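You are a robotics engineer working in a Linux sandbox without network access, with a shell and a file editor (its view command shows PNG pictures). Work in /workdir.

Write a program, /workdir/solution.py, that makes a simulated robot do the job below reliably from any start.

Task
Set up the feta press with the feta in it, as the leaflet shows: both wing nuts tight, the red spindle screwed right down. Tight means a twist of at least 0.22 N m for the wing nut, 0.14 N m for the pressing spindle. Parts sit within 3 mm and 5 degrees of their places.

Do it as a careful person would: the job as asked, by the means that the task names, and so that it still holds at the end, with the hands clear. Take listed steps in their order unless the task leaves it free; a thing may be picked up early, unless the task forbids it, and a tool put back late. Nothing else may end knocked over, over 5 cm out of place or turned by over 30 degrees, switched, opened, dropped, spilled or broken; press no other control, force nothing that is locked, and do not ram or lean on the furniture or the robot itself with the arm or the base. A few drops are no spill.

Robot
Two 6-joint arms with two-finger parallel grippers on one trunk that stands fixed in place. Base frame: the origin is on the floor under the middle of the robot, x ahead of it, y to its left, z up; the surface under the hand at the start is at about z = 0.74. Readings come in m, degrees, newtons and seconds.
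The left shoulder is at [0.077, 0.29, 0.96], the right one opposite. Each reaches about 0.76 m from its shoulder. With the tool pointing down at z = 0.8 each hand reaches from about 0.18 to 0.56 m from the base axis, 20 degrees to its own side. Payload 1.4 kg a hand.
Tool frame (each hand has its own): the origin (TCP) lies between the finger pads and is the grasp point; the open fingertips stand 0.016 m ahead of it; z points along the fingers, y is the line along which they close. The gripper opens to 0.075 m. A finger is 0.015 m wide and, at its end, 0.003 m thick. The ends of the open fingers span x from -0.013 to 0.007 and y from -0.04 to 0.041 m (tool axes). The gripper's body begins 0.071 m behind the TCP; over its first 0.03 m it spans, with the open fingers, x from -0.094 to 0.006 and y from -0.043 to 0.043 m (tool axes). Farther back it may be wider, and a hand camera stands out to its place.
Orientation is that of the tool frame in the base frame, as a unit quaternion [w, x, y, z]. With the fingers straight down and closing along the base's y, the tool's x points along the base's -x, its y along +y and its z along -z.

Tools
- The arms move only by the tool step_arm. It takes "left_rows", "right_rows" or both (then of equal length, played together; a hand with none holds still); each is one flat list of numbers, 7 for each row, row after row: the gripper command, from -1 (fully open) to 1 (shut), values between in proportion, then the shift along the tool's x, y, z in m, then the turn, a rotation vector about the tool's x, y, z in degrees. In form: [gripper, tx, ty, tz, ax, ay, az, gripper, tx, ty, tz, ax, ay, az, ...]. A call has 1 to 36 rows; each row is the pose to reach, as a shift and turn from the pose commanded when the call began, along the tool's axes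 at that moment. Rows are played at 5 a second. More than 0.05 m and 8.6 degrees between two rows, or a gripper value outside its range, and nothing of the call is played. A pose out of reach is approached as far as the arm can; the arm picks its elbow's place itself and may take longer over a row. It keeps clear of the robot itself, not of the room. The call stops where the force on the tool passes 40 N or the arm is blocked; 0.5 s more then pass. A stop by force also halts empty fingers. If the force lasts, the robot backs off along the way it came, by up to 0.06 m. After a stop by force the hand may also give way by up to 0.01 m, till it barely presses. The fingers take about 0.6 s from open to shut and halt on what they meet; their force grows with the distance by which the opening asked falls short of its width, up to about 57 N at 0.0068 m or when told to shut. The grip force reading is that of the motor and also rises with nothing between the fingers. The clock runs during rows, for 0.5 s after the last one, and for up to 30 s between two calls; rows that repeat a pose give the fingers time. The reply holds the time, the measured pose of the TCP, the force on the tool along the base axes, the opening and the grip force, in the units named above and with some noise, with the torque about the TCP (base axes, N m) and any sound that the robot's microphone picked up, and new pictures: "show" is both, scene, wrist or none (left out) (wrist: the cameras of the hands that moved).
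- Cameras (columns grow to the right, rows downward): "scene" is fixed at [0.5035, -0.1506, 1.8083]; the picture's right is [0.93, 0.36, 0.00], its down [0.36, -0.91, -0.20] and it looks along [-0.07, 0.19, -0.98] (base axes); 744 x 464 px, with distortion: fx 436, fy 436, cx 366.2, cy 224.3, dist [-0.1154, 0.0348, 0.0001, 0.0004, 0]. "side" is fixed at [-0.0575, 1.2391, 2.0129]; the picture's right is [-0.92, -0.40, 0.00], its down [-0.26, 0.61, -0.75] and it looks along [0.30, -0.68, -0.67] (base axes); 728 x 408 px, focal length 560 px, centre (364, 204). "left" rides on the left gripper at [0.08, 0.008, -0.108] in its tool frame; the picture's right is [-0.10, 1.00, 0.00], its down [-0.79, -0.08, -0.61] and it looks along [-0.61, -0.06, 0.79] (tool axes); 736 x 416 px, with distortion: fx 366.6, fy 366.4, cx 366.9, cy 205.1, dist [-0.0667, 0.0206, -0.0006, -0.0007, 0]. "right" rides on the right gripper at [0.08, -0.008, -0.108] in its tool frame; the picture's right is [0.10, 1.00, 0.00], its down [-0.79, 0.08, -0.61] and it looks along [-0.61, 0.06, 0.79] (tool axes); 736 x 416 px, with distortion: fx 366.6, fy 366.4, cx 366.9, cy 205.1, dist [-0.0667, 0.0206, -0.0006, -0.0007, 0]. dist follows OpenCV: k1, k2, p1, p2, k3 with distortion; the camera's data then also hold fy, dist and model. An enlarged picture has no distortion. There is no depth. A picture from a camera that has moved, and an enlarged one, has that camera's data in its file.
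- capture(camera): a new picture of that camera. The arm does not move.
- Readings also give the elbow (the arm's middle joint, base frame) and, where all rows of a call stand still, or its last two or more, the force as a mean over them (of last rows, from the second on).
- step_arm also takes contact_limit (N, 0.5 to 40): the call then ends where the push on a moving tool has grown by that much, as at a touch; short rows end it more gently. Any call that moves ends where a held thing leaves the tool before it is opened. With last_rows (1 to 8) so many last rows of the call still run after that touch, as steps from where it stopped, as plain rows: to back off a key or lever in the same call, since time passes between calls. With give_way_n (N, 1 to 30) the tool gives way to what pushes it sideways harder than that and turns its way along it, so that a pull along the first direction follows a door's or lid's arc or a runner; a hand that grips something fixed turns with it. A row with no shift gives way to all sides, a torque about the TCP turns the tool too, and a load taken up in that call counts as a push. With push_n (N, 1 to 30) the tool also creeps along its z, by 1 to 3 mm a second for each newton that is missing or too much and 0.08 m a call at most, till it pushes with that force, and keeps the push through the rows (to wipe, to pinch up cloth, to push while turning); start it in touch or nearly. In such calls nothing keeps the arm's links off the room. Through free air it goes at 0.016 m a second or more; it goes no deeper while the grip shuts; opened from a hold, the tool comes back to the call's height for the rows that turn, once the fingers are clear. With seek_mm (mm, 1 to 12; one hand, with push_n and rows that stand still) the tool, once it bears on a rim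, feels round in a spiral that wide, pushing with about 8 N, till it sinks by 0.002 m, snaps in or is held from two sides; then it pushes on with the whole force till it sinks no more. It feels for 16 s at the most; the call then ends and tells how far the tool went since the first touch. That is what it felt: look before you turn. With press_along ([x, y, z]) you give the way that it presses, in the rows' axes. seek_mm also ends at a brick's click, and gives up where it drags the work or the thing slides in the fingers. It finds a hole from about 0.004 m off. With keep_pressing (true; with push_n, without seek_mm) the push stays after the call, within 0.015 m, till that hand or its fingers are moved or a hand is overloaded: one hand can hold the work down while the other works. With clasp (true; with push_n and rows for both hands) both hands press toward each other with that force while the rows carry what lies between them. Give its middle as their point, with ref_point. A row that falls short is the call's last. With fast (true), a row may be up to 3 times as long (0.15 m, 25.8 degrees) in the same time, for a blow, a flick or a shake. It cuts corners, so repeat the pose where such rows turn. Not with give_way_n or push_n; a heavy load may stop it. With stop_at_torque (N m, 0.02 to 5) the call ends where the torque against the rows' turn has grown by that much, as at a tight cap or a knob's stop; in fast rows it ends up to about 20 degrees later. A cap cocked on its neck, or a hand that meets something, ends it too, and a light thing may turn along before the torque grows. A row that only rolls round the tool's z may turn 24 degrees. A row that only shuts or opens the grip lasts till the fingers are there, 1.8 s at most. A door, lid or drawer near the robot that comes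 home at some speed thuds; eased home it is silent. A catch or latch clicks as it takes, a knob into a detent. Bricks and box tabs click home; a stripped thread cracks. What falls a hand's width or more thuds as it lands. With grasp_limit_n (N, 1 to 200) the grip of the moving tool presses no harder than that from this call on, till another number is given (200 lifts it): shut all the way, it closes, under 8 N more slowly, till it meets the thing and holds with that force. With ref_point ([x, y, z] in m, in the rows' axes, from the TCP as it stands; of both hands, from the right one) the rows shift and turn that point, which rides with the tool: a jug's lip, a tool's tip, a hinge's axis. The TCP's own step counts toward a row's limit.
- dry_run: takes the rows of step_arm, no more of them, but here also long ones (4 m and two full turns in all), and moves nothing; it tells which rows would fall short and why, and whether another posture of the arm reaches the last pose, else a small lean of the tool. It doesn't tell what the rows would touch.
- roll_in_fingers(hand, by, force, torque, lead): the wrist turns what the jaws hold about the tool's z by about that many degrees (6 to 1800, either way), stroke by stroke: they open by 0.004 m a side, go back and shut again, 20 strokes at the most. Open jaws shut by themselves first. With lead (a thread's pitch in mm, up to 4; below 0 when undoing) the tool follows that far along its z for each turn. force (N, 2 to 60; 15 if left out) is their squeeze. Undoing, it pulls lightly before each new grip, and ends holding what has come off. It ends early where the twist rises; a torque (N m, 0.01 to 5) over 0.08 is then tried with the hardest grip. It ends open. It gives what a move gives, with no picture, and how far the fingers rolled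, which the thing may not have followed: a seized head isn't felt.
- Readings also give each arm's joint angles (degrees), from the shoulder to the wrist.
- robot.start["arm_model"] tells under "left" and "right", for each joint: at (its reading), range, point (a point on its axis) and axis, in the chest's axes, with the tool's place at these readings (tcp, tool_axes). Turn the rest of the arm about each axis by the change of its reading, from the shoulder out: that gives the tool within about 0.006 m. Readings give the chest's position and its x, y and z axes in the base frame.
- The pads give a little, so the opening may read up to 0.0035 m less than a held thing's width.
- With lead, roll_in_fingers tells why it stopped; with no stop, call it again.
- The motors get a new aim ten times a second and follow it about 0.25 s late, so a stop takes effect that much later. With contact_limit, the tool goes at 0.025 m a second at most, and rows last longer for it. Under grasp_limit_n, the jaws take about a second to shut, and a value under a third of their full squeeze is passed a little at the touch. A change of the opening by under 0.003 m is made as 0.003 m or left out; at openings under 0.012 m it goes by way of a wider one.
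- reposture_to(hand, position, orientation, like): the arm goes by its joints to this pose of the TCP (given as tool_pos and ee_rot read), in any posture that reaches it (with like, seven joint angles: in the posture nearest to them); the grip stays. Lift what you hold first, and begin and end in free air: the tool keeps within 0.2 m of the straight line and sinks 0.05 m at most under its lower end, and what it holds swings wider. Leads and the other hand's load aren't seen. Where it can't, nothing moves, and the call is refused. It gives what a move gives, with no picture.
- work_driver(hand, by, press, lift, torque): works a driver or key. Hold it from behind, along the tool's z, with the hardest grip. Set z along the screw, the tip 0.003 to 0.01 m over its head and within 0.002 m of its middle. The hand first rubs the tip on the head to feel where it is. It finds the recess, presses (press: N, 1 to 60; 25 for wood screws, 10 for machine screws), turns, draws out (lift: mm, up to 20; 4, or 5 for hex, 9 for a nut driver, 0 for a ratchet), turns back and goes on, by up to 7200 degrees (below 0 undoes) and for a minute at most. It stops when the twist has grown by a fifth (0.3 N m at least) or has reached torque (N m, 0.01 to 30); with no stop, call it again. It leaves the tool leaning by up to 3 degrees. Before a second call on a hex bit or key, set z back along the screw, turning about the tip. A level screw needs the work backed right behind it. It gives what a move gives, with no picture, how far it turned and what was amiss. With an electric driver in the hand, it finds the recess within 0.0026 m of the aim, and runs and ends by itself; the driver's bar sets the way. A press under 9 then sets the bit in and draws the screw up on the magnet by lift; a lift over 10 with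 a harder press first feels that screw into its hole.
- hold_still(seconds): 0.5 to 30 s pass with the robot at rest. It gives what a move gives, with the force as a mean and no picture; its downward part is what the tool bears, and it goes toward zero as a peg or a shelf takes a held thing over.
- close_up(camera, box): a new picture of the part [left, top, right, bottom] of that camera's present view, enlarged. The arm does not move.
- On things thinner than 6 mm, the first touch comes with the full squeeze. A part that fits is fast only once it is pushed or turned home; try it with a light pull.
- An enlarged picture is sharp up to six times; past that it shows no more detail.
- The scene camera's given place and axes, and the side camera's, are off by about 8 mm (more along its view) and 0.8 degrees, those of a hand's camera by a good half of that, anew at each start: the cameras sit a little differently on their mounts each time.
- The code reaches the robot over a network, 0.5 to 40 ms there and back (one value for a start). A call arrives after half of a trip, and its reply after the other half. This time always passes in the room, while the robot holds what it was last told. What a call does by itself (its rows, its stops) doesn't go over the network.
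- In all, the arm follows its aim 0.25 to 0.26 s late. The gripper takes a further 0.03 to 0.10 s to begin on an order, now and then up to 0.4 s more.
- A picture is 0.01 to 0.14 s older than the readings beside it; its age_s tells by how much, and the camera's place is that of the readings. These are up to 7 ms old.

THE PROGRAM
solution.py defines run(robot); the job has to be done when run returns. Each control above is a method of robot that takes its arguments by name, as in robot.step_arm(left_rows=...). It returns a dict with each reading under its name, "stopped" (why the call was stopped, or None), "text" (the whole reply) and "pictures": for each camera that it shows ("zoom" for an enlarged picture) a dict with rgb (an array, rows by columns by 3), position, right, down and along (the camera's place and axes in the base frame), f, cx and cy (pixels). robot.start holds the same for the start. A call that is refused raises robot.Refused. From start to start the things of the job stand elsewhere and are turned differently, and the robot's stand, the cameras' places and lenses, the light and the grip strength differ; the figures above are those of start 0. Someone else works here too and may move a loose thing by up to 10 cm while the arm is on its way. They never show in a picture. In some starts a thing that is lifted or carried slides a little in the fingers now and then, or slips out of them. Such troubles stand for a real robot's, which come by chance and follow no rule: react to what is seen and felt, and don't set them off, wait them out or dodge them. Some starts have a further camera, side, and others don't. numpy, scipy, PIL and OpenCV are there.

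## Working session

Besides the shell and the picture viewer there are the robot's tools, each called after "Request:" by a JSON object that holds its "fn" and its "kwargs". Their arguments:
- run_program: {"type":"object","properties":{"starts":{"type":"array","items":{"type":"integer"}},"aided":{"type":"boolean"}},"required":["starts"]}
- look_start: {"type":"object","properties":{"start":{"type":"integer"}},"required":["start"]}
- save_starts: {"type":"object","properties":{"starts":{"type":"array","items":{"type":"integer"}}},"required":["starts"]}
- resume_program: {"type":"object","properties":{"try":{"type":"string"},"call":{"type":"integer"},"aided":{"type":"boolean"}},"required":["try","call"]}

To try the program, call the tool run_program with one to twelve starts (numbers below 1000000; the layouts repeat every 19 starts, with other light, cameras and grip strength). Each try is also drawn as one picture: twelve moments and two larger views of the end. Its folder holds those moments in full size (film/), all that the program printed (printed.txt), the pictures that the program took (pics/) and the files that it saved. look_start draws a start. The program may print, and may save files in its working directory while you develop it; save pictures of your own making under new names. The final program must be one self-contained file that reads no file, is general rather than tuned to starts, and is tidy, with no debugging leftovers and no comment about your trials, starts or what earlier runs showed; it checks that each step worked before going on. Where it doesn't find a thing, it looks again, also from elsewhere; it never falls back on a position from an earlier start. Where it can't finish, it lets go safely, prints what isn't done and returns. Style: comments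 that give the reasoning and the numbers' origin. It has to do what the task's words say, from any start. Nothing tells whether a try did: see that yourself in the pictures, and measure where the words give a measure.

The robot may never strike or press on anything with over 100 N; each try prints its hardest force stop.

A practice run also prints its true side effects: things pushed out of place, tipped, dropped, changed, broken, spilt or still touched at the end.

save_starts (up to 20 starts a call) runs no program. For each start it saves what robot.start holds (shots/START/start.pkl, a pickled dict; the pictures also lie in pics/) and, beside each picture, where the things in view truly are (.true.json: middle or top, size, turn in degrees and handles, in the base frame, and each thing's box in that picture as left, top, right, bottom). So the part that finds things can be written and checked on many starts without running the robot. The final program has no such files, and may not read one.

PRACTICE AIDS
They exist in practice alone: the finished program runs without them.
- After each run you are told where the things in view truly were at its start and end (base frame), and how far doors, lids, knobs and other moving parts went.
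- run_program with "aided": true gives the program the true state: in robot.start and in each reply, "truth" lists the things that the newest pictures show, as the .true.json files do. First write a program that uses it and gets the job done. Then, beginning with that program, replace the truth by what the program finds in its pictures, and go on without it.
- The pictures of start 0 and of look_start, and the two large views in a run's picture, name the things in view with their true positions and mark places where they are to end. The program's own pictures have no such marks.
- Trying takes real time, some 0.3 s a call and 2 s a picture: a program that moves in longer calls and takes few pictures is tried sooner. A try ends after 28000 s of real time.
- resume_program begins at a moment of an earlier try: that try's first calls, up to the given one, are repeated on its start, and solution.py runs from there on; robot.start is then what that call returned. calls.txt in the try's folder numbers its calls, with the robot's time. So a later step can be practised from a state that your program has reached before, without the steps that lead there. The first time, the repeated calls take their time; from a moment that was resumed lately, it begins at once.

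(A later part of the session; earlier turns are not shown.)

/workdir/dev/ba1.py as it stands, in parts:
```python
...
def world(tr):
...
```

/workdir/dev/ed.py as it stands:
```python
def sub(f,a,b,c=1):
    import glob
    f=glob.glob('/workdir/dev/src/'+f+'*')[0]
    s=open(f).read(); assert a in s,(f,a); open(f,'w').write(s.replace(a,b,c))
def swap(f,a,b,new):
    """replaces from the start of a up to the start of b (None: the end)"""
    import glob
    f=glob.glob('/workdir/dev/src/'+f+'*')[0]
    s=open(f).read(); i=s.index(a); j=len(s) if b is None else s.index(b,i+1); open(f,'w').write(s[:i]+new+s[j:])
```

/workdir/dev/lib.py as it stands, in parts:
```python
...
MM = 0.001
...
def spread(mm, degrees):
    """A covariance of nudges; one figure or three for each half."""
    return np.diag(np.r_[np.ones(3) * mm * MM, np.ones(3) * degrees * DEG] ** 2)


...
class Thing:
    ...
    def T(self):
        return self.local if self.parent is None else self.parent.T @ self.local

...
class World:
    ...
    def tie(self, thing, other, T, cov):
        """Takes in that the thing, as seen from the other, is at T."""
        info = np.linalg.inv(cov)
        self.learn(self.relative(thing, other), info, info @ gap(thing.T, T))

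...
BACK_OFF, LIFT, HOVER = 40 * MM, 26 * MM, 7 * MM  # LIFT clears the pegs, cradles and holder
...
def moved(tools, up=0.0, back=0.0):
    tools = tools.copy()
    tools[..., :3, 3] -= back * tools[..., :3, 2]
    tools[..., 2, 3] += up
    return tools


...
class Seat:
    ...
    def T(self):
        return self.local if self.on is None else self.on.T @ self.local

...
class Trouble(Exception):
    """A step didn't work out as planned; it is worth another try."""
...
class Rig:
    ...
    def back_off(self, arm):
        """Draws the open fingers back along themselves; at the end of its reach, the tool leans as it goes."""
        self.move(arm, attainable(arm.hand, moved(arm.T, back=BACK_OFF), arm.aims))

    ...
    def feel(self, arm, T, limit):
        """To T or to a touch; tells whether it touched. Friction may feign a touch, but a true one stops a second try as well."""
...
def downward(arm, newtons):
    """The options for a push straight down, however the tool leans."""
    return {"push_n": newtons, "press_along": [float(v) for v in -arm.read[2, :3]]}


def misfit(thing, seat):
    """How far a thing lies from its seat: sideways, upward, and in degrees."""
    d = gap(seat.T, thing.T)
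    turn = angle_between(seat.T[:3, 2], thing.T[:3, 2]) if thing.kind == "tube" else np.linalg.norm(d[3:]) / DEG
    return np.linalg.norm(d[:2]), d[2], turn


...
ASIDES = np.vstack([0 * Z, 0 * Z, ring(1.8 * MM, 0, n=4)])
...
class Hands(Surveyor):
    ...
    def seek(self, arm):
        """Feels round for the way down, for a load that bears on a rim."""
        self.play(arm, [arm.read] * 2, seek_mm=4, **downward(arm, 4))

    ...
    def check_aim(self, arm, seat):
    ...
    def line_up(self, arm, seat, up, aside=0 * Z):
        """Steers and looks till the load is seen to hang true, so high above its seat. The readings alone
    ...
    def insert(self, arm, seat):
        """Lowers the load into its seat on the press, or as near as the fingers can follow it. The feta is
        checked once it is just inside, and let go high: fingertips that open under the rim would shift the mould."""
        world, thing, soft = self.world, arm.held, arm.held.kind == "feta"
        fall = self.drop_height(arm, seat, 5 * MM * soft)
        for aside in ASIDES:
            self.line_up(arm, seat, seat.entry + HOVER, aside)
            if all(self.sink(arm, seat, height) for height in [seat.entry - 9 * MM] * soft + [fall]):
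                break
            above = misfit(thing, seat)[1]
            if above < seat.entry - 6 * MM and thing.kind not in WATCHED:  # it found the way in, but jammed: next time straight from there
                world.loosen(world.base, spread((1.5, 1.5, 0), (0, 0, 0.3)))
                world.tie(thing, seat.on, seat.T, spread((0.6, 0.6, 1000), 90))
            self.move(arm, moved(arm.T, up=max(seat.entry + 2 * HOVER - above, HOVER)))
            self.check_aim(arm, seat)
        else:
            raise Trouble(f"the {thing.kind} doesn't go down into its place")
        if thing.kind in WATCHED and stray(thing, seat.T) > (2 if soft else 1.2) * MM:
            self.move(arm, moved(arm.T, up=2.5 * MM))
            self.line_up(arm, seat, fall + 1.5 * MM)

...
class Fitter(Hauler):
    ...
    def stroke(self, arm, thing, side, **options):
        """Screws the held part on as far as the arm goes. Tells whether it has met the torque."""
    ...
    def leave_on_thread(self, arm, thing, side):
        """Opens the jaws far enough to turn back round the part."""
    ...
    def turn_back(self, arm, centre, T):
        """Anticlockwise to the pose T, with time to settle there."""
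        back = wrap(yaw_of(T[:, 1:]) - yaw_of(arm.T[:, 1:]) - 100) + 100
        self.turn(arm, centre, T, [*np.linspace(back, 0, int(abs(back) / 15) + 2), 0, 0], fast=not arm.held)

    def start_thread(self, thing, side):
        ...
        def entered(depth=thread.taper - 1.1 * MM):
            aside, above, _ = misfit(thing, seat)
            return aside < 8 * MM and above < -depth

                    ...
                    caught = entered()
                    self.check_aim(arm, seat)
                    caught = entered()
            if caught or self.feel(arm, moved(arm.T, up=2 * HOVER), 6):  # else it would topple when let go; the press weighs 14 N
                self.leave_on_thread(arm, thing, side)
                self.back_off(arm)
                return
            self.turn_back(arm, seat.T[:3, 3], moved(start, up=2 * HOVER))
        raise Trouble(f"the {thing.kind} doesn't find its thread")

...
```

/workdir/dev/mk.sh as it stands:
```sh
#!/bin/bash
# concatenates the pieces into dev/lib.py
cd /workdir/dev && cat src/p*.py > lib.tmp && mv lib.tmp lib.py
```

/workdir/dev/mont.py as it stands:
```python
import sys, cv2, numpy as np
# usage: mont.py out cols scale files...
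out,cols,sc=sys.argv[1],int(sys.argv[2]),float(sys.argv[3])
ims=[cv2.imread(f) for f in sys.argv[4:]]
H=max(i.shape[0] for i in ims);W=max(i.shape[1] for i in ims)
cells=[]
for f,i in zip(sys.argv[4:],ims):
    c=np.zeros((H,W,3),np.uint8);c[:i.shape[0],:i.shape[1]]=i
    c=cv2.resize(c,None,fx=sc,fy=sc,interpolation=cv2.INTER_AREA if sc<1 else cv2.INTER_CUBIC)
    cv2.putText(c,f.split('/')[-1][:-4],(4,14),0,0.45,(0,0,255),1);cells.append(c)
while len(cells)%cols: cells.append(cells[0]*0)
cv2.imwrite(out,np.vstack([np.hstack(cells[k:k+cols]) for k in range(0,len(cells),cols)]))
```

```bash
cd /workdir; dev/lg 041_start140 800 900 200 | grep -v "route rows\|see .*True" | head -120
```

```text
 800 1199.5 step r 2 {'contact_limit': 3} p [472.9 -88.9 782.2] q [28 35 116 0 -17 94] w42.0 g50 F [-0.8, -0.3, 1.5] M [-0.05, 0.04, -0.02] 
 800 1199.5 >> release right 
 801 1200.4 step r 1 p [474. -89.7 782.6] q [28 35 116 -1 -17 95] w49.0 g0 F [-0.42, 0.08, 0.75] M [0.03, -0.02, 0.03] 
 802 1201.3 step r 2 p [451.4 -86. 814.9] q [30 27 119 4 -18 97] w49.0 g0 F [1.3, 1.2, -1.1] M [0.01, 0.0, 0.03] 
 804 1201.3 leg spindle right grasp [0. 7.8 60.5] z [0.0, -0.87, -0.5] y [1.0, 0.0, 0.0] direct cpu 4.0
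 804 1201.3 >> take right spindle 
 805 1208.9 step r 13 p [492.3 -117.6 852.8] q [8 60 53 74 30 73] w49.0 g0 F [-1.44, -0.45, 0.33] M [-0.04, -0.01, -0.02] 
 808 1210.2 step r 1 {'grasp_limit_n': 200} p [493.5 -118.1 852.6] q [8 61 52 75 30 73] w61.0 g0 F [-2.13, -0.43, 0.26] M [-0.01, 0.0, -0.03] 
 809 1211.3 step r 3 p [485.8 -108.6 804.1] q [10 63 59 65 31 74] w61.0 g0 F [-1.5, -1.0, 1.2] M [0.0, 0.0, 0.0] 
 809 1211.3 steer miss [0.3 -0.9 0.5 -0.2 0. 0.1]
 812 1212.5 step r 2 p [481.9 -102.8 799.5] q [11 60 65 59 29 76] w61.0 g0 F [1.9, -0.6, -0.1] M [0.01, -0.02, -0.02] 
 813 1213.4 step r 2 p [482.8 -103.3 800.7] q [11 60 66 59 28 77] w61.0 g0 F [2.7, 0.9, -1.1] M [-0.01, 0.01, 0.02] 
 813 1213.4 steer miss [-0. 0.6 -0.5 0. -0.2 -0.2]
 814 1214.9 step r 2 {'contact_limit': 5} p [479.7 -97.6 786.8] q [12 60 67 56 28 77] w61.0 g0 F [-0.4, 0.9, 1.0] M [0.06, -0.03, 0.04] 
 815 1215.8 step r 2 p [479.7 -95.4 781.8] q [12 61 67 56 28 78] w61.0 g0 F [-0.3, -0.8, 0.5] M [0.05, -0.01, 0.02] 
 815 1215.8 steer miss [0.3 -0.1 -1.6 -0.2 0.1 -0.]
 816 1217.3 step r 1 {'grasp_limit_n': 60} p [479.7 -94.6 781.6] q [12 61 67 56 28 78] w46.7 g50 F [-0.96, -0.6, 0.84] M [-0.01, -0.02, -0.02] 
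 817 1218.2 step r 2 p [478.8 -95. 803.1] q [12 59 66 59 28 78] w46.7 g50 F [-0.3, 0.8, -1.3] M [0.04, -0.01, -0.02] 
 819 1218.2 taken [-0.8 0.3 0.3 1.3 -2.3 1.4]
 819 1218.2 leg spindle right grasp [0.1 6.1 60.2] z [0.02, -0.85, -0.53] y [1.0, 0.03, -0.01] direct cpu 3.1
 819 1218.2 >> hover right 
 820 1227.8 step r 28 p [387.2 122.9 950.] q [41 38 72 33 49 -45] w46.7 g50 F [0.7, 0.49, -0.97] M [-0.02, 0.03, 0.03] 
 822 1227.8 aim [1.9 -60.7 23.8 -1.2 -0.1 -0.3] stray 60.8 infingers [-0.6 0.2 -0.2 1. -2. 1.1]
 823 1229.8 step r 5 p [385.7 184.8 952.9] q [46 48 56 34 48 -40] w46.7 g50 F [-1.86, -1.68, -0.93] M [0.02, -0.04, 0.0] 
 825 1229.8 aim [0.8 2.3 27.9 0.4 -0.6 0.8] stray 2.5 infingers [-0.5 0.2 -0.8 1. -2. 1.]
 825 1229.8 >> line_up right 
 826 1231.0 step r 2 p [385.6 181.9 930.8] q [46 48 61 29 47 -39] w46.7 g50 F [0.8, 0.4, 0.2] M [0.0, -0.01, -0.01] 
 827 1231.9 step r 2 p [385.8 182.7 932.6] q [46 48 61 29 47 -39] w46.7 g50 F [0.2, -0.6, 0.2] M [0.05, 0.0, 0.03] 
 828 1232.8 step r 2 p [384.7 181.6 927.9] q [46 48 62 29 47 -39] w46.7 g50 F [2.2, 1.0, 0.7] M [0.02, 0.04, 0.0] 
 829 1233.8 step r 2 p [386.5 183.3 932.8] q [46 48 61 29 47 -39] w46.7 g50 F [-0.4, -0.6, -1.8] M [-0.03, -0.04, 0.02] 
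 829 1233.8 steer miss [0.8 0.5 1.2 0.2 -0.2 -0.2]
 831 1233.8 aim [2. -0.6 7.1 0.1 -0.1 -0.6] stray 2.2 infingers [-0.3 0.2 -1.2 1. -2. 1.1]
 832 1235.1 step r 2 p [386.3 183. 934.4] q [46 48 60 30 47 -39] w46.7 g50 F [-2.2, -1.0, -0.7] M [-0.04, 0.03, -0.03] 
 833 1236.0 step r 2 p [384.1 183.3 929.7] q [46 48 61 29 47 -39] w46.7 g50 F [-0.7, -0.3, -1.1] M [-0.04, -0.03, -0.02] 
 834 1236.9 step r 2 p [385.1 184.3 933.9] q [46 48 60 30 47 -40] w46.7 g50 F [-1.7, -1.8, -0.7] M [0.0, -0.01, 0.0] 
 835 1237.8 step r 2 p [384.7 183.1 930.4] q [46 48 61 30 47 -39] w46.7 g50 F [-2.4, -0.6, 0.1] M [-0.02, -0.04, -0.05] 
 835 1237.8 steer miss [-0.4 -0.5 -1.3 -0.1 0.3 0.]
 837 1237.8 aim [0.2 -2.7 4.3 -0.2 0.2 -0.3] stray 2.8 infingers [-0.2 0.1 -1.4 1.1 -2.1 1.1]
 838 1239.1 step r 2 p [386.2 186.5 932.6] q [46 48 60 29 47 -39] w46.7 g50 F [-1.4, -1.5, -1.4] M [0.0, -0.01, -0.02] 
 839 1240.0 step r 2 p [384.6 184.7 929.9] q [46 48 60 30 47 -39] w46.7 g49 F [0.0, 0.5, -1.0] M [-0.02, -0.02, -0.01] 
 840 1241.0 step r 2 p [385.3 185.8 932.4] q [46 48 59 30 47 -39] w46.7 g50 F [-1.1, -1.2, -2.2] M [-0.01, 0.0, -0.03] 
 841 1241.9 step r 2 p [385.2 185.5 932.8] q [46 49 58 31 48 -40] w46.7 g50 F [-2.3, -1.6, -0.9] M [-0.01, 0.01, -0.03] 
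 841 1241.9 steer miss [0.4 0.3 1. -0.2 -0.1 0.3]
 843 1241.9 aim [0.7 2.8 9. 0.1 -0.1 0.9] stray 3.1 infingers [-0.3 0. -1.3 1.2 -2.3 1.]
 844 1243.2 step r 2 p [381. 182.5 928.] q [46 47 62 30 47 -39] w46.7 g50 F [1.0, 1.8, 0.5] M [0.0, -0.02, 0.02] 
 845 1244.1 step r 2 p [385.6 184.1 934.4] q [46 48 61 29 47 -39] w46.7 g50 F [-0.2, -0.9, -0.9] M [0.0, -0.03, -0.02] 
 846 1245.0 step r 2 p [383.5 182.1 929.1] q [46 47 61 29 47 -39] w46.7 g50 F [1.6, 1.0, 0.0] M [-0.04, 0.01, -0.03] 
 847 1246.0 step r 2 p [385.1 184.6 934.9] q [46 47 61 29 47 -39] w46.7 g50 F [-1.0, -0.4, -0.4] M [0.0, -0.01, 0.01] 
 847 1246.0 steer miss [0.8 1.3 3.3 0.5 -0.3 -0.1]
 849 1246.0 aim [1.9 1.5 10.3 0.5 -0.3 -0.1] stray 2.4 infingers [-0.3 0. -1.3 1.2 -2.4 1.]
 850 1247.8 step r 2 {'contact_limit': 4} p [383.4 184. 923.3] q [46 47 63 26 47 -39] w46.7 g50 F [-0.8, -1.2, 0.4] M [-0.04, 0.0, 0.03] STOP stopped in row 1 (right hand): touch; the commanded pose n
 851 1248.9 step r 2 {'contact_limit': 4} p [382.7 184.7 923.3] q [46 48 63 26 48 -38] w46.7 g50 F [0.5, -0.4, 0.9] M [0.0, 0.01, 0.04] STOP stopped in row 2 (right hand): touch; the commanded pose no
 852 1263.2 step r 2 {'seek_mm': 4, 'push_n': 4, 'press_along': [0.8689880927369897, -0.001502664177566504, 0.4948307151761078]} p [384.7 171.9 920.8] q [45 44 72 19 48 -37] w46.9 g50 F [0.97, -1.0, 3
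 852 1263.2 text: the right tool went since the first touch: [0.004, -0.0126, -0.0015]
 854 1263.2 aim [1.5 -6.5 -2.3 2. 0.6 1.1] stray 9.5 infingers [0.1 1.2 -1.3 0.3 -1.9 1.8]
 855 1264.5 step r 2 p [386.1 170.8 923.7] q [45 44 71 20 48 -38] w46.9 g50 F [4.0, 3.7, -0.6] M [0.12, 0.54, -0.2] 
 855 1264.5 >> line_up right 
 856 1265.4 step r 2 p [385.2 171.7 925.2] q [46 44 69 24 44 -38] w46.9 g50 F [3.4, -4.6, -0.8] M [0.09, 0.29, -0.01] 
 857 1266.3 step r 2 p [385.7 176.5 926.2] q [47 45 67 25 43 -38] w46.9 g50 F [3.4, -5.4, -2.9] M [-0.01, 0.06, 0.01] 
 858 1267.3 step r 2 p [379.7 180.3 925.7] q [47 45 68 24 45 -37] w46.9 g50 F [2.3, 2.1, -6.1] M [-0.17, -0.13, -0.06] 
 859 1268.2 step r 2 p [380. 180.3 926.3] q [47 45 67 25 45 -37] w46.9 g50 F [-0.3, -0.6, -10.1] M [0.09, -0.33, -0.05] 
 859 1268.2 steer miss [-2.6 -0.7 -5.5 -1.1 0.5 0.5]
 861 1268.2 aim [0.5 -7. -3.2 -1.9 0.3 -1.6] stray 7.2 infingers [1. 0.8 -0.9 -0. -1.3 1.1]
 862 1269.5 step r 2 p [379.3 179.2 925.] q [46 45 66 25 46 -37] w46.7 g50 F [0.0, -0.9, -11.9] M [-0.01, -0.34, -0.04] 
 863 1270.4 step r 2 p [375.5 178. 928.8] q [46 45 65 27 47 -37] w46.7 g50 F [-2.6, -2.0, -13.6] M [-0.08, -0.08, -0.01] 
 863 1270.4 !! line_up the arm was stopped on its way
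 863 1270.4 !! start_thread the arm was stopped on its way
 863 1270.4 TROUBLE the arm was stopped on its way
 863 1270.4 >> recover 
 863 1270.4 >> take_stock
 864 1277.1 step r 31 p [464.1 -343. 935.4] q [-18 38 68 72 26 14] w46.9 g50 F [6.92, 9.91, 36.48] M [-0.22, 0.13, 0.03] 
 865 1278.7 hold l 0 {'seconds': 1} p [81.4 537.8 1003.5] q [82 5 94 81 0 1] w59.5 g0 F [-0.04, 0.01, 0.09] M [0.03, -0.02, 0.01] 
 866 1280.6 step r 7 p [405.2 -445.9 930.3] q [-20 32 75 71 -9 7] w45.7 g44 F [3.23, 2.71, -6.12] M [0.97, -0.65, -0.03] 
 867 1282.1 hold l 0 {'seconds': 1} p [81.4 537.8 1003.5] q [82 5 94 81 0 1] w59.5 g0 F [-0.15, -0.26, 0.04] M [0.01, 0.02, 0.01] 
 868 1283.6 step r 5 p [393.7 -443.6 948.1] q [-20 31 73 77 -8 9] w45.7 g44 F [0.32, 0.03, -14.06] M [0.03, -0.25, 0.0] 
 869 1285.2 hold l 0 {'seconds': 1} p [81.4 537.8 1003.5] q [82 5 94 81 0 1] w59.5 g0 F [-0.21, -0.34, -0.06] M [-0.01, 0.01, -0.02] 
 874 1285.2 see base scene f1130 False [0.18 0.00 n496] [0.26 0.00 n490] d [-0. 0. -0. -0. 0. -0.]
 874 1285.2 >> start_thread spindle 
 874 1285.2 leg spindle right grasp [0.2 5.2 61.1] z [-0.0, -0.85, -0.52] y [1.0, 0.01, -0.02] direct cpu 3.1
 874 1285.2 >> hover right 
 875 1294.7 step r 18 p [294.1 -472.9 950.5] q [-55 6 109 71 47 -94] w41.8 g46 F [0.18, 0.38, -13.78] M [-0.13, 0.12, 0.02] 
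 876 1296.2 hold l 0 {'seconds': 1} p [81.4 537.7 1003.4] q [82 5 94 81 0 1] w59.5 g0 F [-0.13, 0.01, -0.27] M [0.03, 0.0, -0.01] 
 877 1297.7 step r 5 p [317.6 -458.5 952.6] q [-53 6 112 65 55 -90] w41.8 g45 F [0.66, -1.68, -12.84] M [-0.16, 0.14, -0.02] 
 878 1297.7 see bar right f366 False [0.31 0.75 n260] [0.27 0.90 n220] d [-0. -0. 0. 0. 0. -0.]
 878 1297.7 !! hover the base isn't where it was
 878 1297.7 !! start_thread the base isn't where it was
 878 1297.7 TROUBLE the base isn't where it was
 878 1297.7 >> recover 
 878 1297.7 >> find_again base 
 878 1297.7 >> take_stock base
 879 1301.4 step r 17 p [413.8 -413.5 980.8] q [-21 28 68 79 7 9] w0.0 g38 F [1.8, -0.9, -0.5] M [-0.01, -0.04, 0.01] STOP stopped in row 15 (right hand): the held thing left the tool; the commanded p
 879 1301.4 !! take_stock the spindle has slipped
 879 1301.4 !! find_again the spindle has slipped
 879 1301.4 !! recover the spindle has slipped
 879 1301.4 TROUBLE the spindle has slipped
 879 1301.4 >> recover 
 879 1301.4 >> shed right
 880 1303.9 hold l 0 {'seconds': 2} p [81.4 537.8 1003.5] q [82 5 94 81 0 1] w59.5 g0 F [-0.06, -0.72, -0.34] M [-0.01, -0.01, 0.01] 
 881 1305.1 step r 1 p [413.9 -413.4 980.5] q [-21 29 68 79 7 9] w75.0 g0 F [-0.06, -0.06, 0.26] M [-0.03, 0.0, 0.01] 
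 882 1306.0 step r 2 p [412.8 -415.2 1020.6] q [-22 24 66 81 7 9] w75.0 g0 F [-0.4, 0.3, 0.6] M [-0.01, -0.01, -0.01] 
 882 1306.0 >> find_again spindle 
 882 1306.0 >> find_on_press spindle right
 883 1309.0 step r 12 p [332. -482.7 943.5] q [-28 16 94 69 1 -56] w75.0 g0 F [1.16, -0.44, 0.16] M [0.0, -0.03, -0.02] 
 884 1309.0 see spindle right f366 False [0.29 1.00 n36] [0.00 0.00 n43] d [-0. -0. 0. 0. 0. -0.]
 885 1309.0 see spindle right f1115 False [0.33 1.00 n23] [0.00 0.00 n43] d [-0. -0. 0. 0. 0. -0.]
 885 1309.0 >> screw_down spindle 
 886 1314.3 step r 14 p [408.8 -419.3 998.6] q [-11 16 82 81 -1 -107] w75.0 g0 F [0.67, -0.21, 0.41] M [0.02, -0.03, -0.05] 
 889 1315.7 step r 1 {'grasp_limit_n': 200} p [409.5 -418.8 998.8] q [-12 16 82 81 -1 -107] w60.0 g0 F [0.15, -0.18, -0.22] M [0.03, -0.01, 0.02] 
 890 1316.8 step r 3 p [407.7 -421.5 954.5] q [-12 16 92 71 -1 -107] w60.0 g0 F [0.0, -0.1, 0.6] M [-0.02, 0.01, 0.0] 
 891 1317.8 step r 2 p [409.6 -422.4 949.7] q [-12 16 93 70 -1 -108] w60.0 g0 F [0.3, 0.4, 0.0] M [-0.04, -0.02, 0.01] 
 891 1317.8 steer miss [0.5 -0.7 -1.5 -0.1 -0.1 0.3]
 894 1319.1 step r 2 p [408.4 -422. 945.9] q [-12 16 94 69 0 -108] w60.0 g0 F [2.0, 0.1, -0.7] M [-0.03, 0.0, -0.04] 
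 894 1319.1 steer miss [-0.2 0.1 -0.3 -0.1 0.2 0.4]
 895 1320.7 step r 2 {'contact_limit': 5} p [409.6 -422.8 928.] q [-12 17 98 64 -1 -108] w60.0 g0 F [0.9, 0.5, 0.3] M [0.02, 0.0, 0.01] 
 896 1321.6 step r 2 p [407.2 -421.9 924.6] q [-13 17 98 64 0 -108] w60.0 g0 F [1.6, -0.5, -0.3] M [-0.01, 0.0, 0.01] 
 897 1322.5 step r 2 p [409. -422.5 926.3] q [-13 17 98 64 0 -108] w60.0 g0 F [-1.3, 1.3, -0.8] M [0.02, -0.01, -0.01] 
 897 1322.5 steer miss [0.8 -0. 0.1 0.1 -0.3 -0.1]
 898 1323.9 step r 1 {'grasp_limit_n': 60} p [408.6 -422.7 926.2] q [-13 17 98 64 0 -108] w41.8 g50 F [-0.89, 0.89, 0.6] M [-0.19, -0.07, 0.03] 
 899 1331.5 step r 35 {'stop_at_torque': 0.22, 'push_n': 3, 'press_along': [-0.006894881091329146, 0.028019963923996152, 0.9995835844172486]} p [400.9 -421.8 924.5] q [-28 18 96 62 3 81] w42.0 g50 F [
 899 1331.5 ### stroke roll -108..81 lean 2 z 67.0 False
```

```bash
cd /workdir/dev; export PYTHONPATH=.:$PYTHONPATH; cat > /tmp/e.py <<'EOF'
from ed import *
swap('p85','''        for aside in ASIDES:
            self.line_up(arm, seat, HOVER, aside)''','''        raise Trouble(f"the {thing.kind} doesn't find''','''        def caught():
            """Lifts it off unless it holds on, which shows well before the press's 14 N come along."""
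            return self.feel(arm, moved(arm.T, up=2 * HOVER), 6)

        for aside in ASIDES:
            self.line_up(arm, seat, HOVER, aside)
            self.feel(arm, moved(arm.T, up=-misfit(thing, seat)[1] - 11 * MM), 4)
            if not entered():
                self.seek(arm)
            with contextlib.suppress(Lost):  # the readings will have to do: what has caught mustn't be carried off
                self.check_aim(arm, seat)
            if entered(1.2 * MM) or max(misfit(thing, seat)[:2]) < 1.3 * MM or caught():  # turning shakes in what stands in the middle
                start = arm.T
                self.world.tie(thing, self.world.base, seat.T, spread((1, 1, 1000), 90))
                with contextlib.suppress(Lost):
                    self.stroke(arm, thing, side, **downward(arm, 3))
                    self.check_aim(arm, seat)
                if entered() or caught():  # else it would topple when let go
                    self.leave_on_thread(arm, thing, side)
                    self.back_off(arm)
                    return
                self.turn_back(arm, seat.T[:3, 3], moved(start, up=2 * HOVER))
''')
EOF
python3 /tmp/e.py && ./mk.sh && (timeout 500 python3 t_plan.py "[1]" "[14,7,15,0,9,10]" > /tmp/a.txt 2>&1 & timeout 500 python3 t_plan.py "[2]" "[14,7,15,1,6,16]" > /tmp/b.txt 2>&1; wait; cat /tmp/a.txt /tmp/b.txt)
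```

```text
14 1 drag0.422 tra:l30 dra:l0 mou:l0 fet:rl0 pla:r30 tub:l15 tub:l15 bar:r24 nut:rrl0 nut:rl0 spi:rr60 167s
7 1 drag0.421 tra:l30 dra:l0 mou:l0 fet:l15 pla:l30 tub:l0 tub:l15 bar:rl15 nut:rll0 nut:l23 spi:rr60 115s
15 1 tra:l15 dra:l0 mou:l15 fet:l15 pla:l0 tub:l0 tub:l15 bar:r19 nut:rl0 nut:rrl15 spi:l45 68s
0 1 drag0.447 tra:ll15 dra:l0 mou:l0 fet:rl0 pla:r30 tub:l0 tub:l15 bar:rl15 nut:rl0 nut:rl15 spi:r30 66s
9 1 drag0.446 tra:!NOWAY dra:l0 mou:l0 fet:l30 pla:r30 tub:l15 tub:l30 bar:rl15 nut:rl15 nut:ll0 spi:r60 77s
14 2 drag0.423 tra:ll15 dra:l0 mou:l0 fet:rl0 pla:l15 tub:l15 tub:l15 bar:r12 nut:rl0 nut:rl0 spi:rr60 142s
7 2 drag0.421 tra:l15 dra:l0 mou:l0 fet:l0 pla:l30 tub:l15 tub:l15 bar:rl15 nut:rl0 nut:rl8 spi:!NOWAY 62s
15 2 tra:l15 dra:l0 mou:l0 fet:l15 pla:l0 tub:l0 tub:l15 bar:r19 nut:rl0 nut:rl15 spi:l45 33s
1 2 drag0.520 drag0.431 tra:l15 dra:l0 mou:l0 fet:rl0 pla:l15 tub:l15 tub:l15 bar:r24 nut:!NOWAY nut:rl0 spi:r30 51s
6 2 drag0.447 tra:ll15 dra:l0 mou:l15 fet:rl30 pla:l15 tub:l0 tub:l30 bar:rl15 nut:rl0 nut:rl15 spi:r45 84s
16 2 drag0.433 tra:l30 dra:l0 mou:l0 fet:rl0 pla:l0 tub:l0 tub:l15 bar:rl0 nut:rrl0 nut:l30 spi:rl60 116s
```

```bash
cd /workdir; dev/lg 041_start138 505 545 190 | grep -v "route rows" | head -90
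```

```text
 505 717.3 see bar left f366 True [0.80 1.00 n141] [0.80 1.00 n140] d [0.3 -0.7 0.1 0. 0.1 -0.2]
 505 717.3 see base left f366 True [0.84 0.86 n96] d [0.1 0.5 -0.2 0.1 -0. -0.2]
 505 717.3 see mould left f366 True [0.70 1.00 n59] d [0.1 -0.2 0.2 -0. 0.1 0.1]
 505 717.3 see tube left f366 True [0.70 1.00 n25] d [-0.1 0.2 -0. 0.1 0.1 0.1]
 505 717.3 see green board left f366 True [0.82 0.92 n109] d [0.2 -0.5 0.6 -0.1 0. 0.]
 505 717.3 see nut left f366 True [0.70 0.51 n226] [0.71 0.53 n226] d [0. 0.1 -0.5 -0.1 -0. 8.8]
 506 717.3 see nut left f1089 True [0.66 0.52 n226] d [-0. 0.1 0.1 -0. -0. 0.1]
 506 717.3 CHECKPOINT nut-1 after call 506
 506 717.3 >> start_thread nut 
 506 717.3 leg nut right grasp [0. 10.4 22.5] z [0.0, -0.87, -0.5] y [1.0, 0.0, 0.0] via [290.6 -96.2 755.4] cpu 4.8
 506 717.3 >> take right nut 
 507 728.0 step l 23 p [95.4 544.2 1004.5] q [81 6 94 81 0 0] w59.8 g0 F [0.22, 0.85, 0.49] M [0.0, -0.01, 0.01] 
 508 734.4 step r 29 p [284.9 -203.3 840.1] q [39 34 106 63 -16 -27] w22.8 g0 F [-0.7, 0.1, 0.3] M [0.0, 0.01, 0.01] 
 509 734.4 see nut right f366 True [0.76 0.96 n187] [0.82 0.96 n132] d [2.6 -4. -0.4 -0.4 -0.3 -0.2]
 510 734.4 see nut right f1440 True [0.65 0.91 n189] d [0. -0. 0.6 -0.1 0. -0.3]
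 511 735.7 step r 1 {'grasp_limit_n': 200} p [283.6 -201.5 839.8] q [39 34 106 63 -16 -27] w55.8 g0 F [0.02, 0.46, 0.12] M [0.01, 0.04, -0.02] 
 512 736.8 step r 3 p [286.9 -211.6 792.7] q [37 40 109 53 -17 -28] w55.8 g0 F [-0.2, -1.1, 0.7] M [0.01, 0.01, 0.0] 
 512 736.8 steer miss [1.1 0.5 0.2 -0.1 -0.2 0.1]
 513 736.8 see nut right f366 True [0.82 0.96 n132] [0.82 0.96 n129] d [-0.5 0.7 -1.2 -0. -0. 0.]
 514 736.8 see nut right f1420 True [0.59 0.93 n178] d [0.1 0.1 0.7 0. 0. 0.1]
 515 738.1 step r 2 p [285. -213.5 788.7] q [37 41 110 52 -17 -28] w55.8 g0 F [0.1, 0.4, -0.2] M [0.03, -0.02, -0.01] 
 515 738.1 steer miss [0.4 0.5 0.5 -0.1 -0.2 -0.1]
 516 739.8 step r 2 {'contact_limit': 5} p [280.6 -222.8 774.1] q [36 42 113 48 -17 -29] w55.8 g0 F [-0.7, -0.3, -0.2] M [0.01, -0.03, -0.02] STOP stopped in row 2 (right hand): touch; the c
 517 740.8 step r 2 {'contact_limit': 5} p [280.3 -223.3 773.9] q [36 42 113 48 -17 -29] w55.8 g0 F [0.7, 1.0, 1.0] M [0.0, 0.03, -0.02] STOP stopped in row 2 (right hand): touch; the comman
 518 741.7 step r 2 p [288.9 -204.9 805.2] q [38 39 107 56 -17 -27] w55.8 g0 F [0.5, 0.5, -1.0] M [-0.02, -0.01, 0.03] 
 518 741.7 !! take the fingers met something on their way to the nut
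 518 741.7 !! start_thread the fingers met something on their way to the nut
 518 741.7 TROUBLE the fingers met something on their way to the nut
 518 741.7 >> recover 
 518 741.7 >> start_thread nut 
 518 741.7 leg nut right grasp [0. 10.4 22.5] z [0.0, -0.87, -0.5] y [1.0, 0.0, 0.0] via [307.2 -16.8 743.5] cpu 5.0
 518 741.7 >> take right nut 
 519 748.1 step r 4 p [287.8 -204.7 839.2] q [38 34 106 62 -17 -27] w55.8 g0 F [0.3, -0.07, -0.71] M [-0.01, -0.03, 0.0] 
 520 748.1 see nut right f366 True [0.79 0.95 n189] [0.83 0.96 n132] d [0.4 -0.2 -0.7 -0. -0. 0.1]
 521 748.1 see nut right f1444 True [0.65 0.94 n178] d [0.1 0.1 0.7 -0. 0. -0.1]
 522 749.3 step r 1 {'grasp_limit_n': 200} p [287.7 -204.6 839.2] q [38 34 106 62 -17 -27] w55.8 g0 F [0.14, -0.2, -0.6] M [0.04, 0.02, 0.0] 
 523 750.4 step r 3 p [284.6 -211.7 795.3] q [37 40 110 53 -17 -28] w55.8 g0 F [-0.8, -0.8, 1.3] M [0.0, -0.02, 0.0] 
 524 751.3 step r 2 p [284.9 -211.3 791.7] q [37 40 109 53 -17 -28] w55.8 g0 F [-1.8, 0.9, -0.2] M [0.01, -0.02, -0.06] 
 524 751.3 steer miss [-0.8 0.3 -0.8 0.2 0.3 -0.2]
 525 751.3 see nut right f366 True [0.81 0.95 n132] [0.81 0.96 n131] d [-0.2 -0.3 -1. -0. 0. -0.2]
 526 751.3 see nut right f1406 True [0.60 0.93 n178] d [0.1 0.1 0.6 -0. -0. 0.1]
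 527 752.6 step r 2 p [285.2 -213.7 788.] q [37 41 110 52 -17 -28] w55.8 g0 F [0.2, 0.9, 0.6] M [-0.02, 0.0, 0.02] 
 527 752.6 steer miss [0.3 0.5 -0.2 -0. 0. -0.]
 528 754.2 step r 2 {'contact_limit': 5} p [282.4 -222. 773.8] q [36 42 112 48 -17 -29] w55.8 g0 F [-0.9, -0.5, -0.4] M [0.01, 0.0, -0.02] STOP stopped in row 2 (right hand): touch; the comm
 529 755.2 step r 2 {'contact_limit': 5} p [281.8 -222.9 773.8] q [36 42 113 48 -17 -29] w55.8 g0 F [-0.3, -0.4, -0.1] M [-0.02, 0.01, -0.01] STOP stopped in row 2 (right hand): touch; the c
 530 756.2 step r 2 p [289.3 -205.3 804.2] q [38 40 107 56 -17 -27] w55.8 g0 F [-0.7, 0.1, -0.8] M [0.0, -0.05, 0.04] 
 530 756.2 !! take the fingers met something on their way to the nut
 530 756.2 !! start_thread the fingers met something on their way to the nut
 530 756.2 TROUBLE the fingers met something on their way to the nut
 530 756.2 >> recover 
 530 756.2 >> start_thread nut 
 530 756.2 leg nut right grasp [0. 10.4 22.5] z [0.0, -0.87, -0.5] y [1.0, 0.0, 0.0] via [290. -106.3 755.4] cpu 4.8
 530 756.2 >> take right nut 
 531 762.4 step r 4 p [287.8 -205. 839.8] q [38 34 106 62 -17 -27] w55.8 g0 F [0.04, -0.36, -0.73] M [-0.02, -0.01, 0.03] 
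 532 762.4 see nut right f366 True [0.80 0.96 n178] [0.83 0.96 n128] d [0.3 -0.7 -0.5 -0.1 -0. 0.2]
 533 762.4 see nut right f1444 True [0.66 0.93 n178] d [0. 0.1 0.6 -0. 0. -0.1]
 534 763.5 step r 1 {'grasp_limit_n': 200} p [287.7 -204.9 839.8] q [38 34 106 62 -17 -27] w55.8 g0 F [0.23, 0.16, -0.52] M [0.02, -0.01, 0.02] 
 535 764.6 step r 3 p [285.4 -210.8 795.2] q [37 40 109 54 -17 -27] w55.8 g0 F [0.0, 0.3, 0.4] M [0.02, -0.02, 0.0] 
 536 765.6 step r 2 p [285.5 -211.8 791.5] q [37 40 110 53 -17 -28] w55.8 g0 F [0.5, 0.2, 0.0] M [0.01, 0.05, -0.04] 
 536 765.6 steer miss [-0.4 0.3 -0.9 0.3 0.1 -0.3]
 537 765.6 see nut right f366 True [0.81 0.96 n132] [0.82 0.96 n132] d [-0.1 -0.7 -0.9 -0. 0. -0.]
 538 765.6 see nut right f1411 True [0.59 0.93 n178] d [0.1 0. 0.6 0. -0. 0.1]
 539 766.8 step r 2 p [285.6 -214.1 788.5] q [37 41 110 52 -17 -28] w55.8 g0 F [0.6, 0.7, 0.1] M [0.0, 0.03, 0.0] 
 540 767.8 step r 2 p [284.1 -215.8 787.7] q [37 41 111 51 -17 -28] w55.8 g0 F [-0.2, 0.0, -0.5] M [0.01, 0.0, -0.03] 
 541 768.7 step r 2 p [286.1 -215.1 787.7] q [37 41 110 51 -17 -28] w55.8 g0 F [-1.5, 0.4, 0.4] M [0.03, -0.01, 0.02] 
 542 769.6 step r 2 p [285.8 -215.1 787.9] q [37 41 110 52 -17 -28] w55.8 g0 F [0.3, -0.5, -0.1] M [0.0, 0.02, -0.01] 
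 542 769.6 steer miss [0.8 -0.2 -0.2 0.1 0.1 -0.]
 543 771.3 step r 2 {'contact_limit': 5} p [280.6 -223.2 773.9] q [36 42 113 48 -17 -29] w55.8 g0 F [-0.8, 0.4, 0.3] M [0.0, 0.0, 0.01] STOP stopped in row 2 (right hand): touch; the command
 544 772.4 step r 2 {'contact_limit': 5} p [280.6 -223.4 773.7] q [36 42 113 48 -17 -29] w55.8 g0 F [0.4, 1.1, -1.0] M [0.0, 0.0, 0.0] STOP stopped in row 2 (right hand): touch; the commande
 545 773.3 step r 2 p [288.7 -206.7 804.7] q [38 40 107 56 -17 -27] w55.8 g0 F [0.2, 0.6, -0.8] M [-0.01, -0.04, 0.01] 
 545 773.3 !! take the fingers met something on their way to the nut
 545 773.3 !! start_thread the fingers met something on their way to the nut
 545 773.3 TROUBLE the fingers met something on their way to the nut
 545 773.3 >> recover 
 545 773.3 >> start_thread nut 
 545 773.3 leg nut right grasp [0. 10.4 22.5] z [0.0, -0.87, -0.5] y [1.0, 0.0, 0.0] via [285.7 -67.4 755.4] cpu 5.1
 545 773.3 >> take right nut 
```

```bash
cd /workdir; ls runs/041_start138/ov | grep -E "^05(0[9]|1|2|8|9)" | head -30; python3 dev/mont.py /tmp/m.png 2 1 runs/041_start138/ov/0509_nut.jpg runs/041_start138/ov/0510_nut.jpg runs/041_start138/ov/0513_nut.jpg runs/041_start138/ov/0525_nut.jpg; dev/lg 041_start138 545 640 170 | grep "leg\|!!\|taken\|STOP" | head -30
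```

```text
0509_nut.jpg
0513_nut.jpg
0520_nut.jpg
0525_nut.jpg
0589_nut.jpg
0594_nut.jpg
 545 773.3 !! take the fingers met something on their way to the nut
 545 773.3 !! start_thread the fingers met something on their way to the nut
 545 773.3 leg nut right grasp [0. 10.4 22.5] z [0.0, -0.87, -0.5] y [1.0, 0.0, 0.0] via [285.7 -67.4 755.4] cpu 5.1
 556 786.9 step r 2 {'contact_limit': 5} p [281.8 -223.4 774.1] q [36 42 113 48 -18 -29] w55.8 g0 F [-0.1, -0.4, 0.4] M [-0.01, -0.01, 0.0] STOP stopped in row 2 (right h
 557 787.9 step r 2 {'contact_limit': 5} p [281.7 -223.8 773.9] q [36 42 113 48 -18 -29] w55.8 g0 F [-0.4, 0.6, 0.4] M [0.01, 0.03, 0.02] STOP stopped in row 2 (right han
 558 788.8 !! take the fingers met something on their way to the nut
 558 788.8 !! start_thread the fingers met something on their way to the nut
 558 788.8 leg nut right grasp [0. 10.4 22.5] z [0.0, -0.87, -0.5] y [1.0, 0.0, 0.0] via [291.9 -82.8 755.4] cpu 4.7
 569 802.0 step r 2 {'contact_limit': 5} p [281.4 -224.3 773.8] q [36 42 113 48 -18 -29] w55.8 g0 F [-0.4, 1.2, 0.7] M [-0.01, 0.01, -0.02] STOP stopped in row 2 (right h
 570 803.0 step r 2 {'contact_limit': 5} p [281. -224.7 773.9] q [36 42 113 48 -18 -29] w55.8 g0 F [-0.8, 0.1, -0.7] M [0.0, 0.0, 0.0] STOP stopped in row 2 (right hand):
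 571 803.9 !! take the fingers met something on their way to the nut
 571 803.9 !! start_thread the fingers met something on their way to the nut
 571 803.9 leg nut right grasp [0. 10.4 22.5] z [0.0, -0.87, -0.5] y [1.0, 0.0, 0.0] via [290.3 -88.4 755.4] cpu 4.5
 583 817.8 step r 2 {'contact_limit': 5} p [280.9 -223. 774.1] q [36 42 113 48 -18 -29] w55.8 g0 F [0.4, 0.1, 0.6] M [0.02, 0.01, 0.0] STOP stopped in row 2 (right hand):
 584 818.8 step r 2 {'contact_limit': 5} p [280.7 -223.7 773.7] q [36 42 113 48 -18 -29] w55.8 g0 F [-0.9, -0.2, 0.1] M [-0.03, 0.02, 0.02] STOP stopped in row 2 (right h
 585 819.7 !! take the fingers met something on their way to the nut
 585 819.7 !! start_thread the fingers met something on their way to the nut
 585 819.7 leg nut left grasp [0. 10.4 22.5] z [0.0, -0.87, -0.5] y [-1.0, -0.0, -0.0] via [318.5 -102.2 755.4] cpu 4.7
 590 841.7 !! take the nut lies otherwise than planned
 590 841.7 !! start_thread the nut lies otherwise than planned
 590 841.7 leg nut right grasp [3.6 11. 19.6] z [-0.3, -0.92, -0.26] y [0.95, -0.31, 0.0] via [313.8 -71. 755.4] cpu 5.0
 607 874.5 step r 2 {'contact_limit': 3} p [281. -228.1 773.9] q [32 28 127 32 -11 -36] w55.8 g0 F [1.7, 0.0, 1.0] M [0.06, 0.05, -0.03] STOP stopped in row 2 (right hand
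 608 875.4 step r 2 {'contact_limit': 3} p [281.2 -228.4 773.9] q [32 28 127 32 -11 -36] w55.8 g0 F [-0.2, 1.6, 0.9] M [0.02, 0.02, -0.01] STOP stopped in row 1 (right ha
 612 878.6 taken [1.1 0.1 -0.2 -0.2 0.7 -0.1]
 612 878.6 leg nut right grasp [3.5 10.8 20.5] z [-0.3, -0.92, -0.25] y [0.95, -0.31, 0.0] via [304.7 -117.6 755.4] cpu 4.4
 621 891.6 leg nut left grasp [0. 0. 19.] z [0.0, 0.0, -1.0] y [-0.0, -1.0, -0.0] direct cpu 0.4
 640 923.7 taken [1.8 -0.1 -0.8 -0.2 -0.1 -0.2]
 640 923.7 leg nut left grasp [-1.9 -0.1 18.2] z [0.0, 0.0, -1.0] y [-0.0, -1.0, -0.0] direct cpu 0.5[ WARN:0@0.023] global loadsave.cpp:275 findDecoder imread_('runs/041_start138/ov/0510_nut.jpg'): can't open/read file: check file path/integrity
Traceback (most recent call last):
  File "/workdir/dev/mont.py", line 5, in <module>
    H=max(i.shape[0] for i in ims);W=max(i.shape[1] for i in ims)
  File "/workdir/dev/mont.py", line 5, in <genexpr>
    H=max(i.shape[0] for i in ims);W=max(i.shape[1] for i in ims)
          ^^^^^^^
AttributeError: 'NoneType' object has no attribute 'shape'
```

View /tmp/m.png

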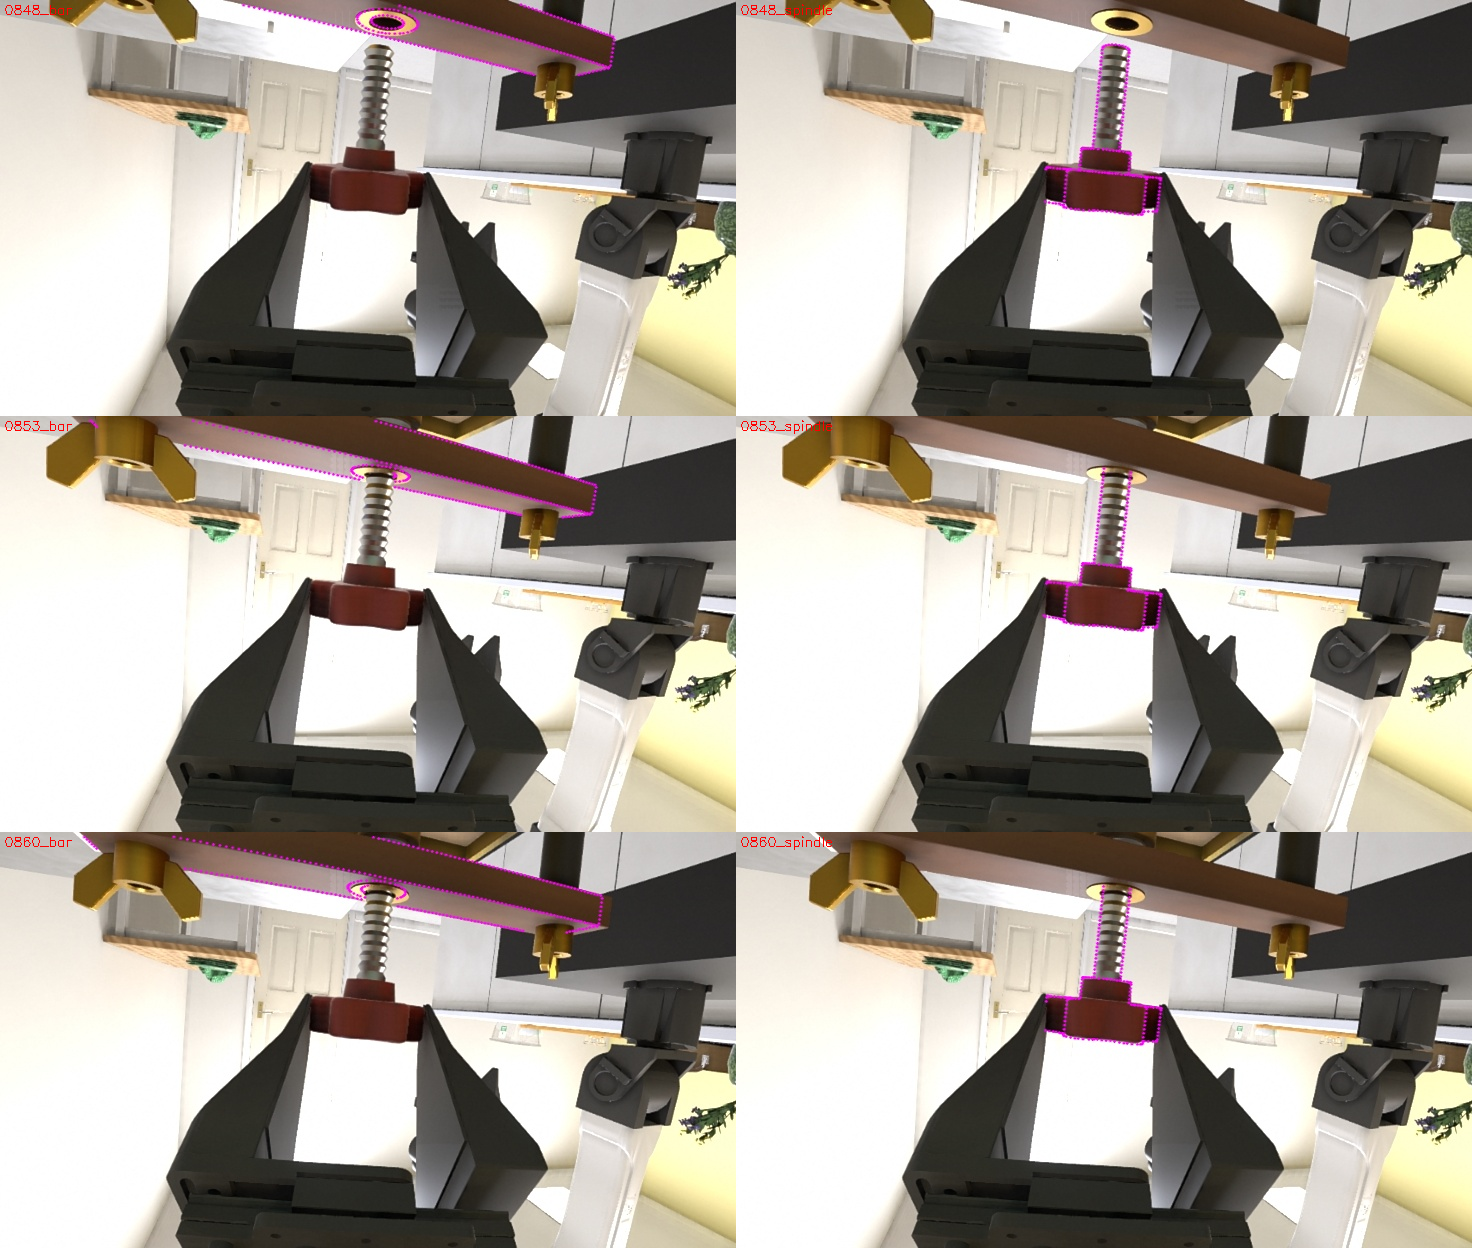

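```bash
cd /workdir; python3 dev/mont.py /tmp/m.png 2 1 runs/041_start138/ov/0509_nut.jpg runs/041_start138/ov/0513_nut.jpg runs/041_start138/ov/0525_nut.jpg runs/041_start138/ov/0589_nut.jpg; grep FOUND runs/041_start138/log.txt
```

```text
  12    7.6 FOUND base[416, 122, 807] leaflet[707, 228, 872] green board[412, -174, 746] white board[398, 400, 746] bar[532, -183, 763] drain[387, 366, 766] mould[262, 360, 780] plate[315, -32, 764] tube[353, 498, 795] tube[453, 493, 795] spindle[448, -246, 783] tray[507, 362, 761] feta[435, -81, 772] nut[368, -241, 763] nut[277, -232, 760] cradle[532, -183, 755] peg[353, 498, 759] peg[453, 493, 759] holder[448, -246, 763]
```

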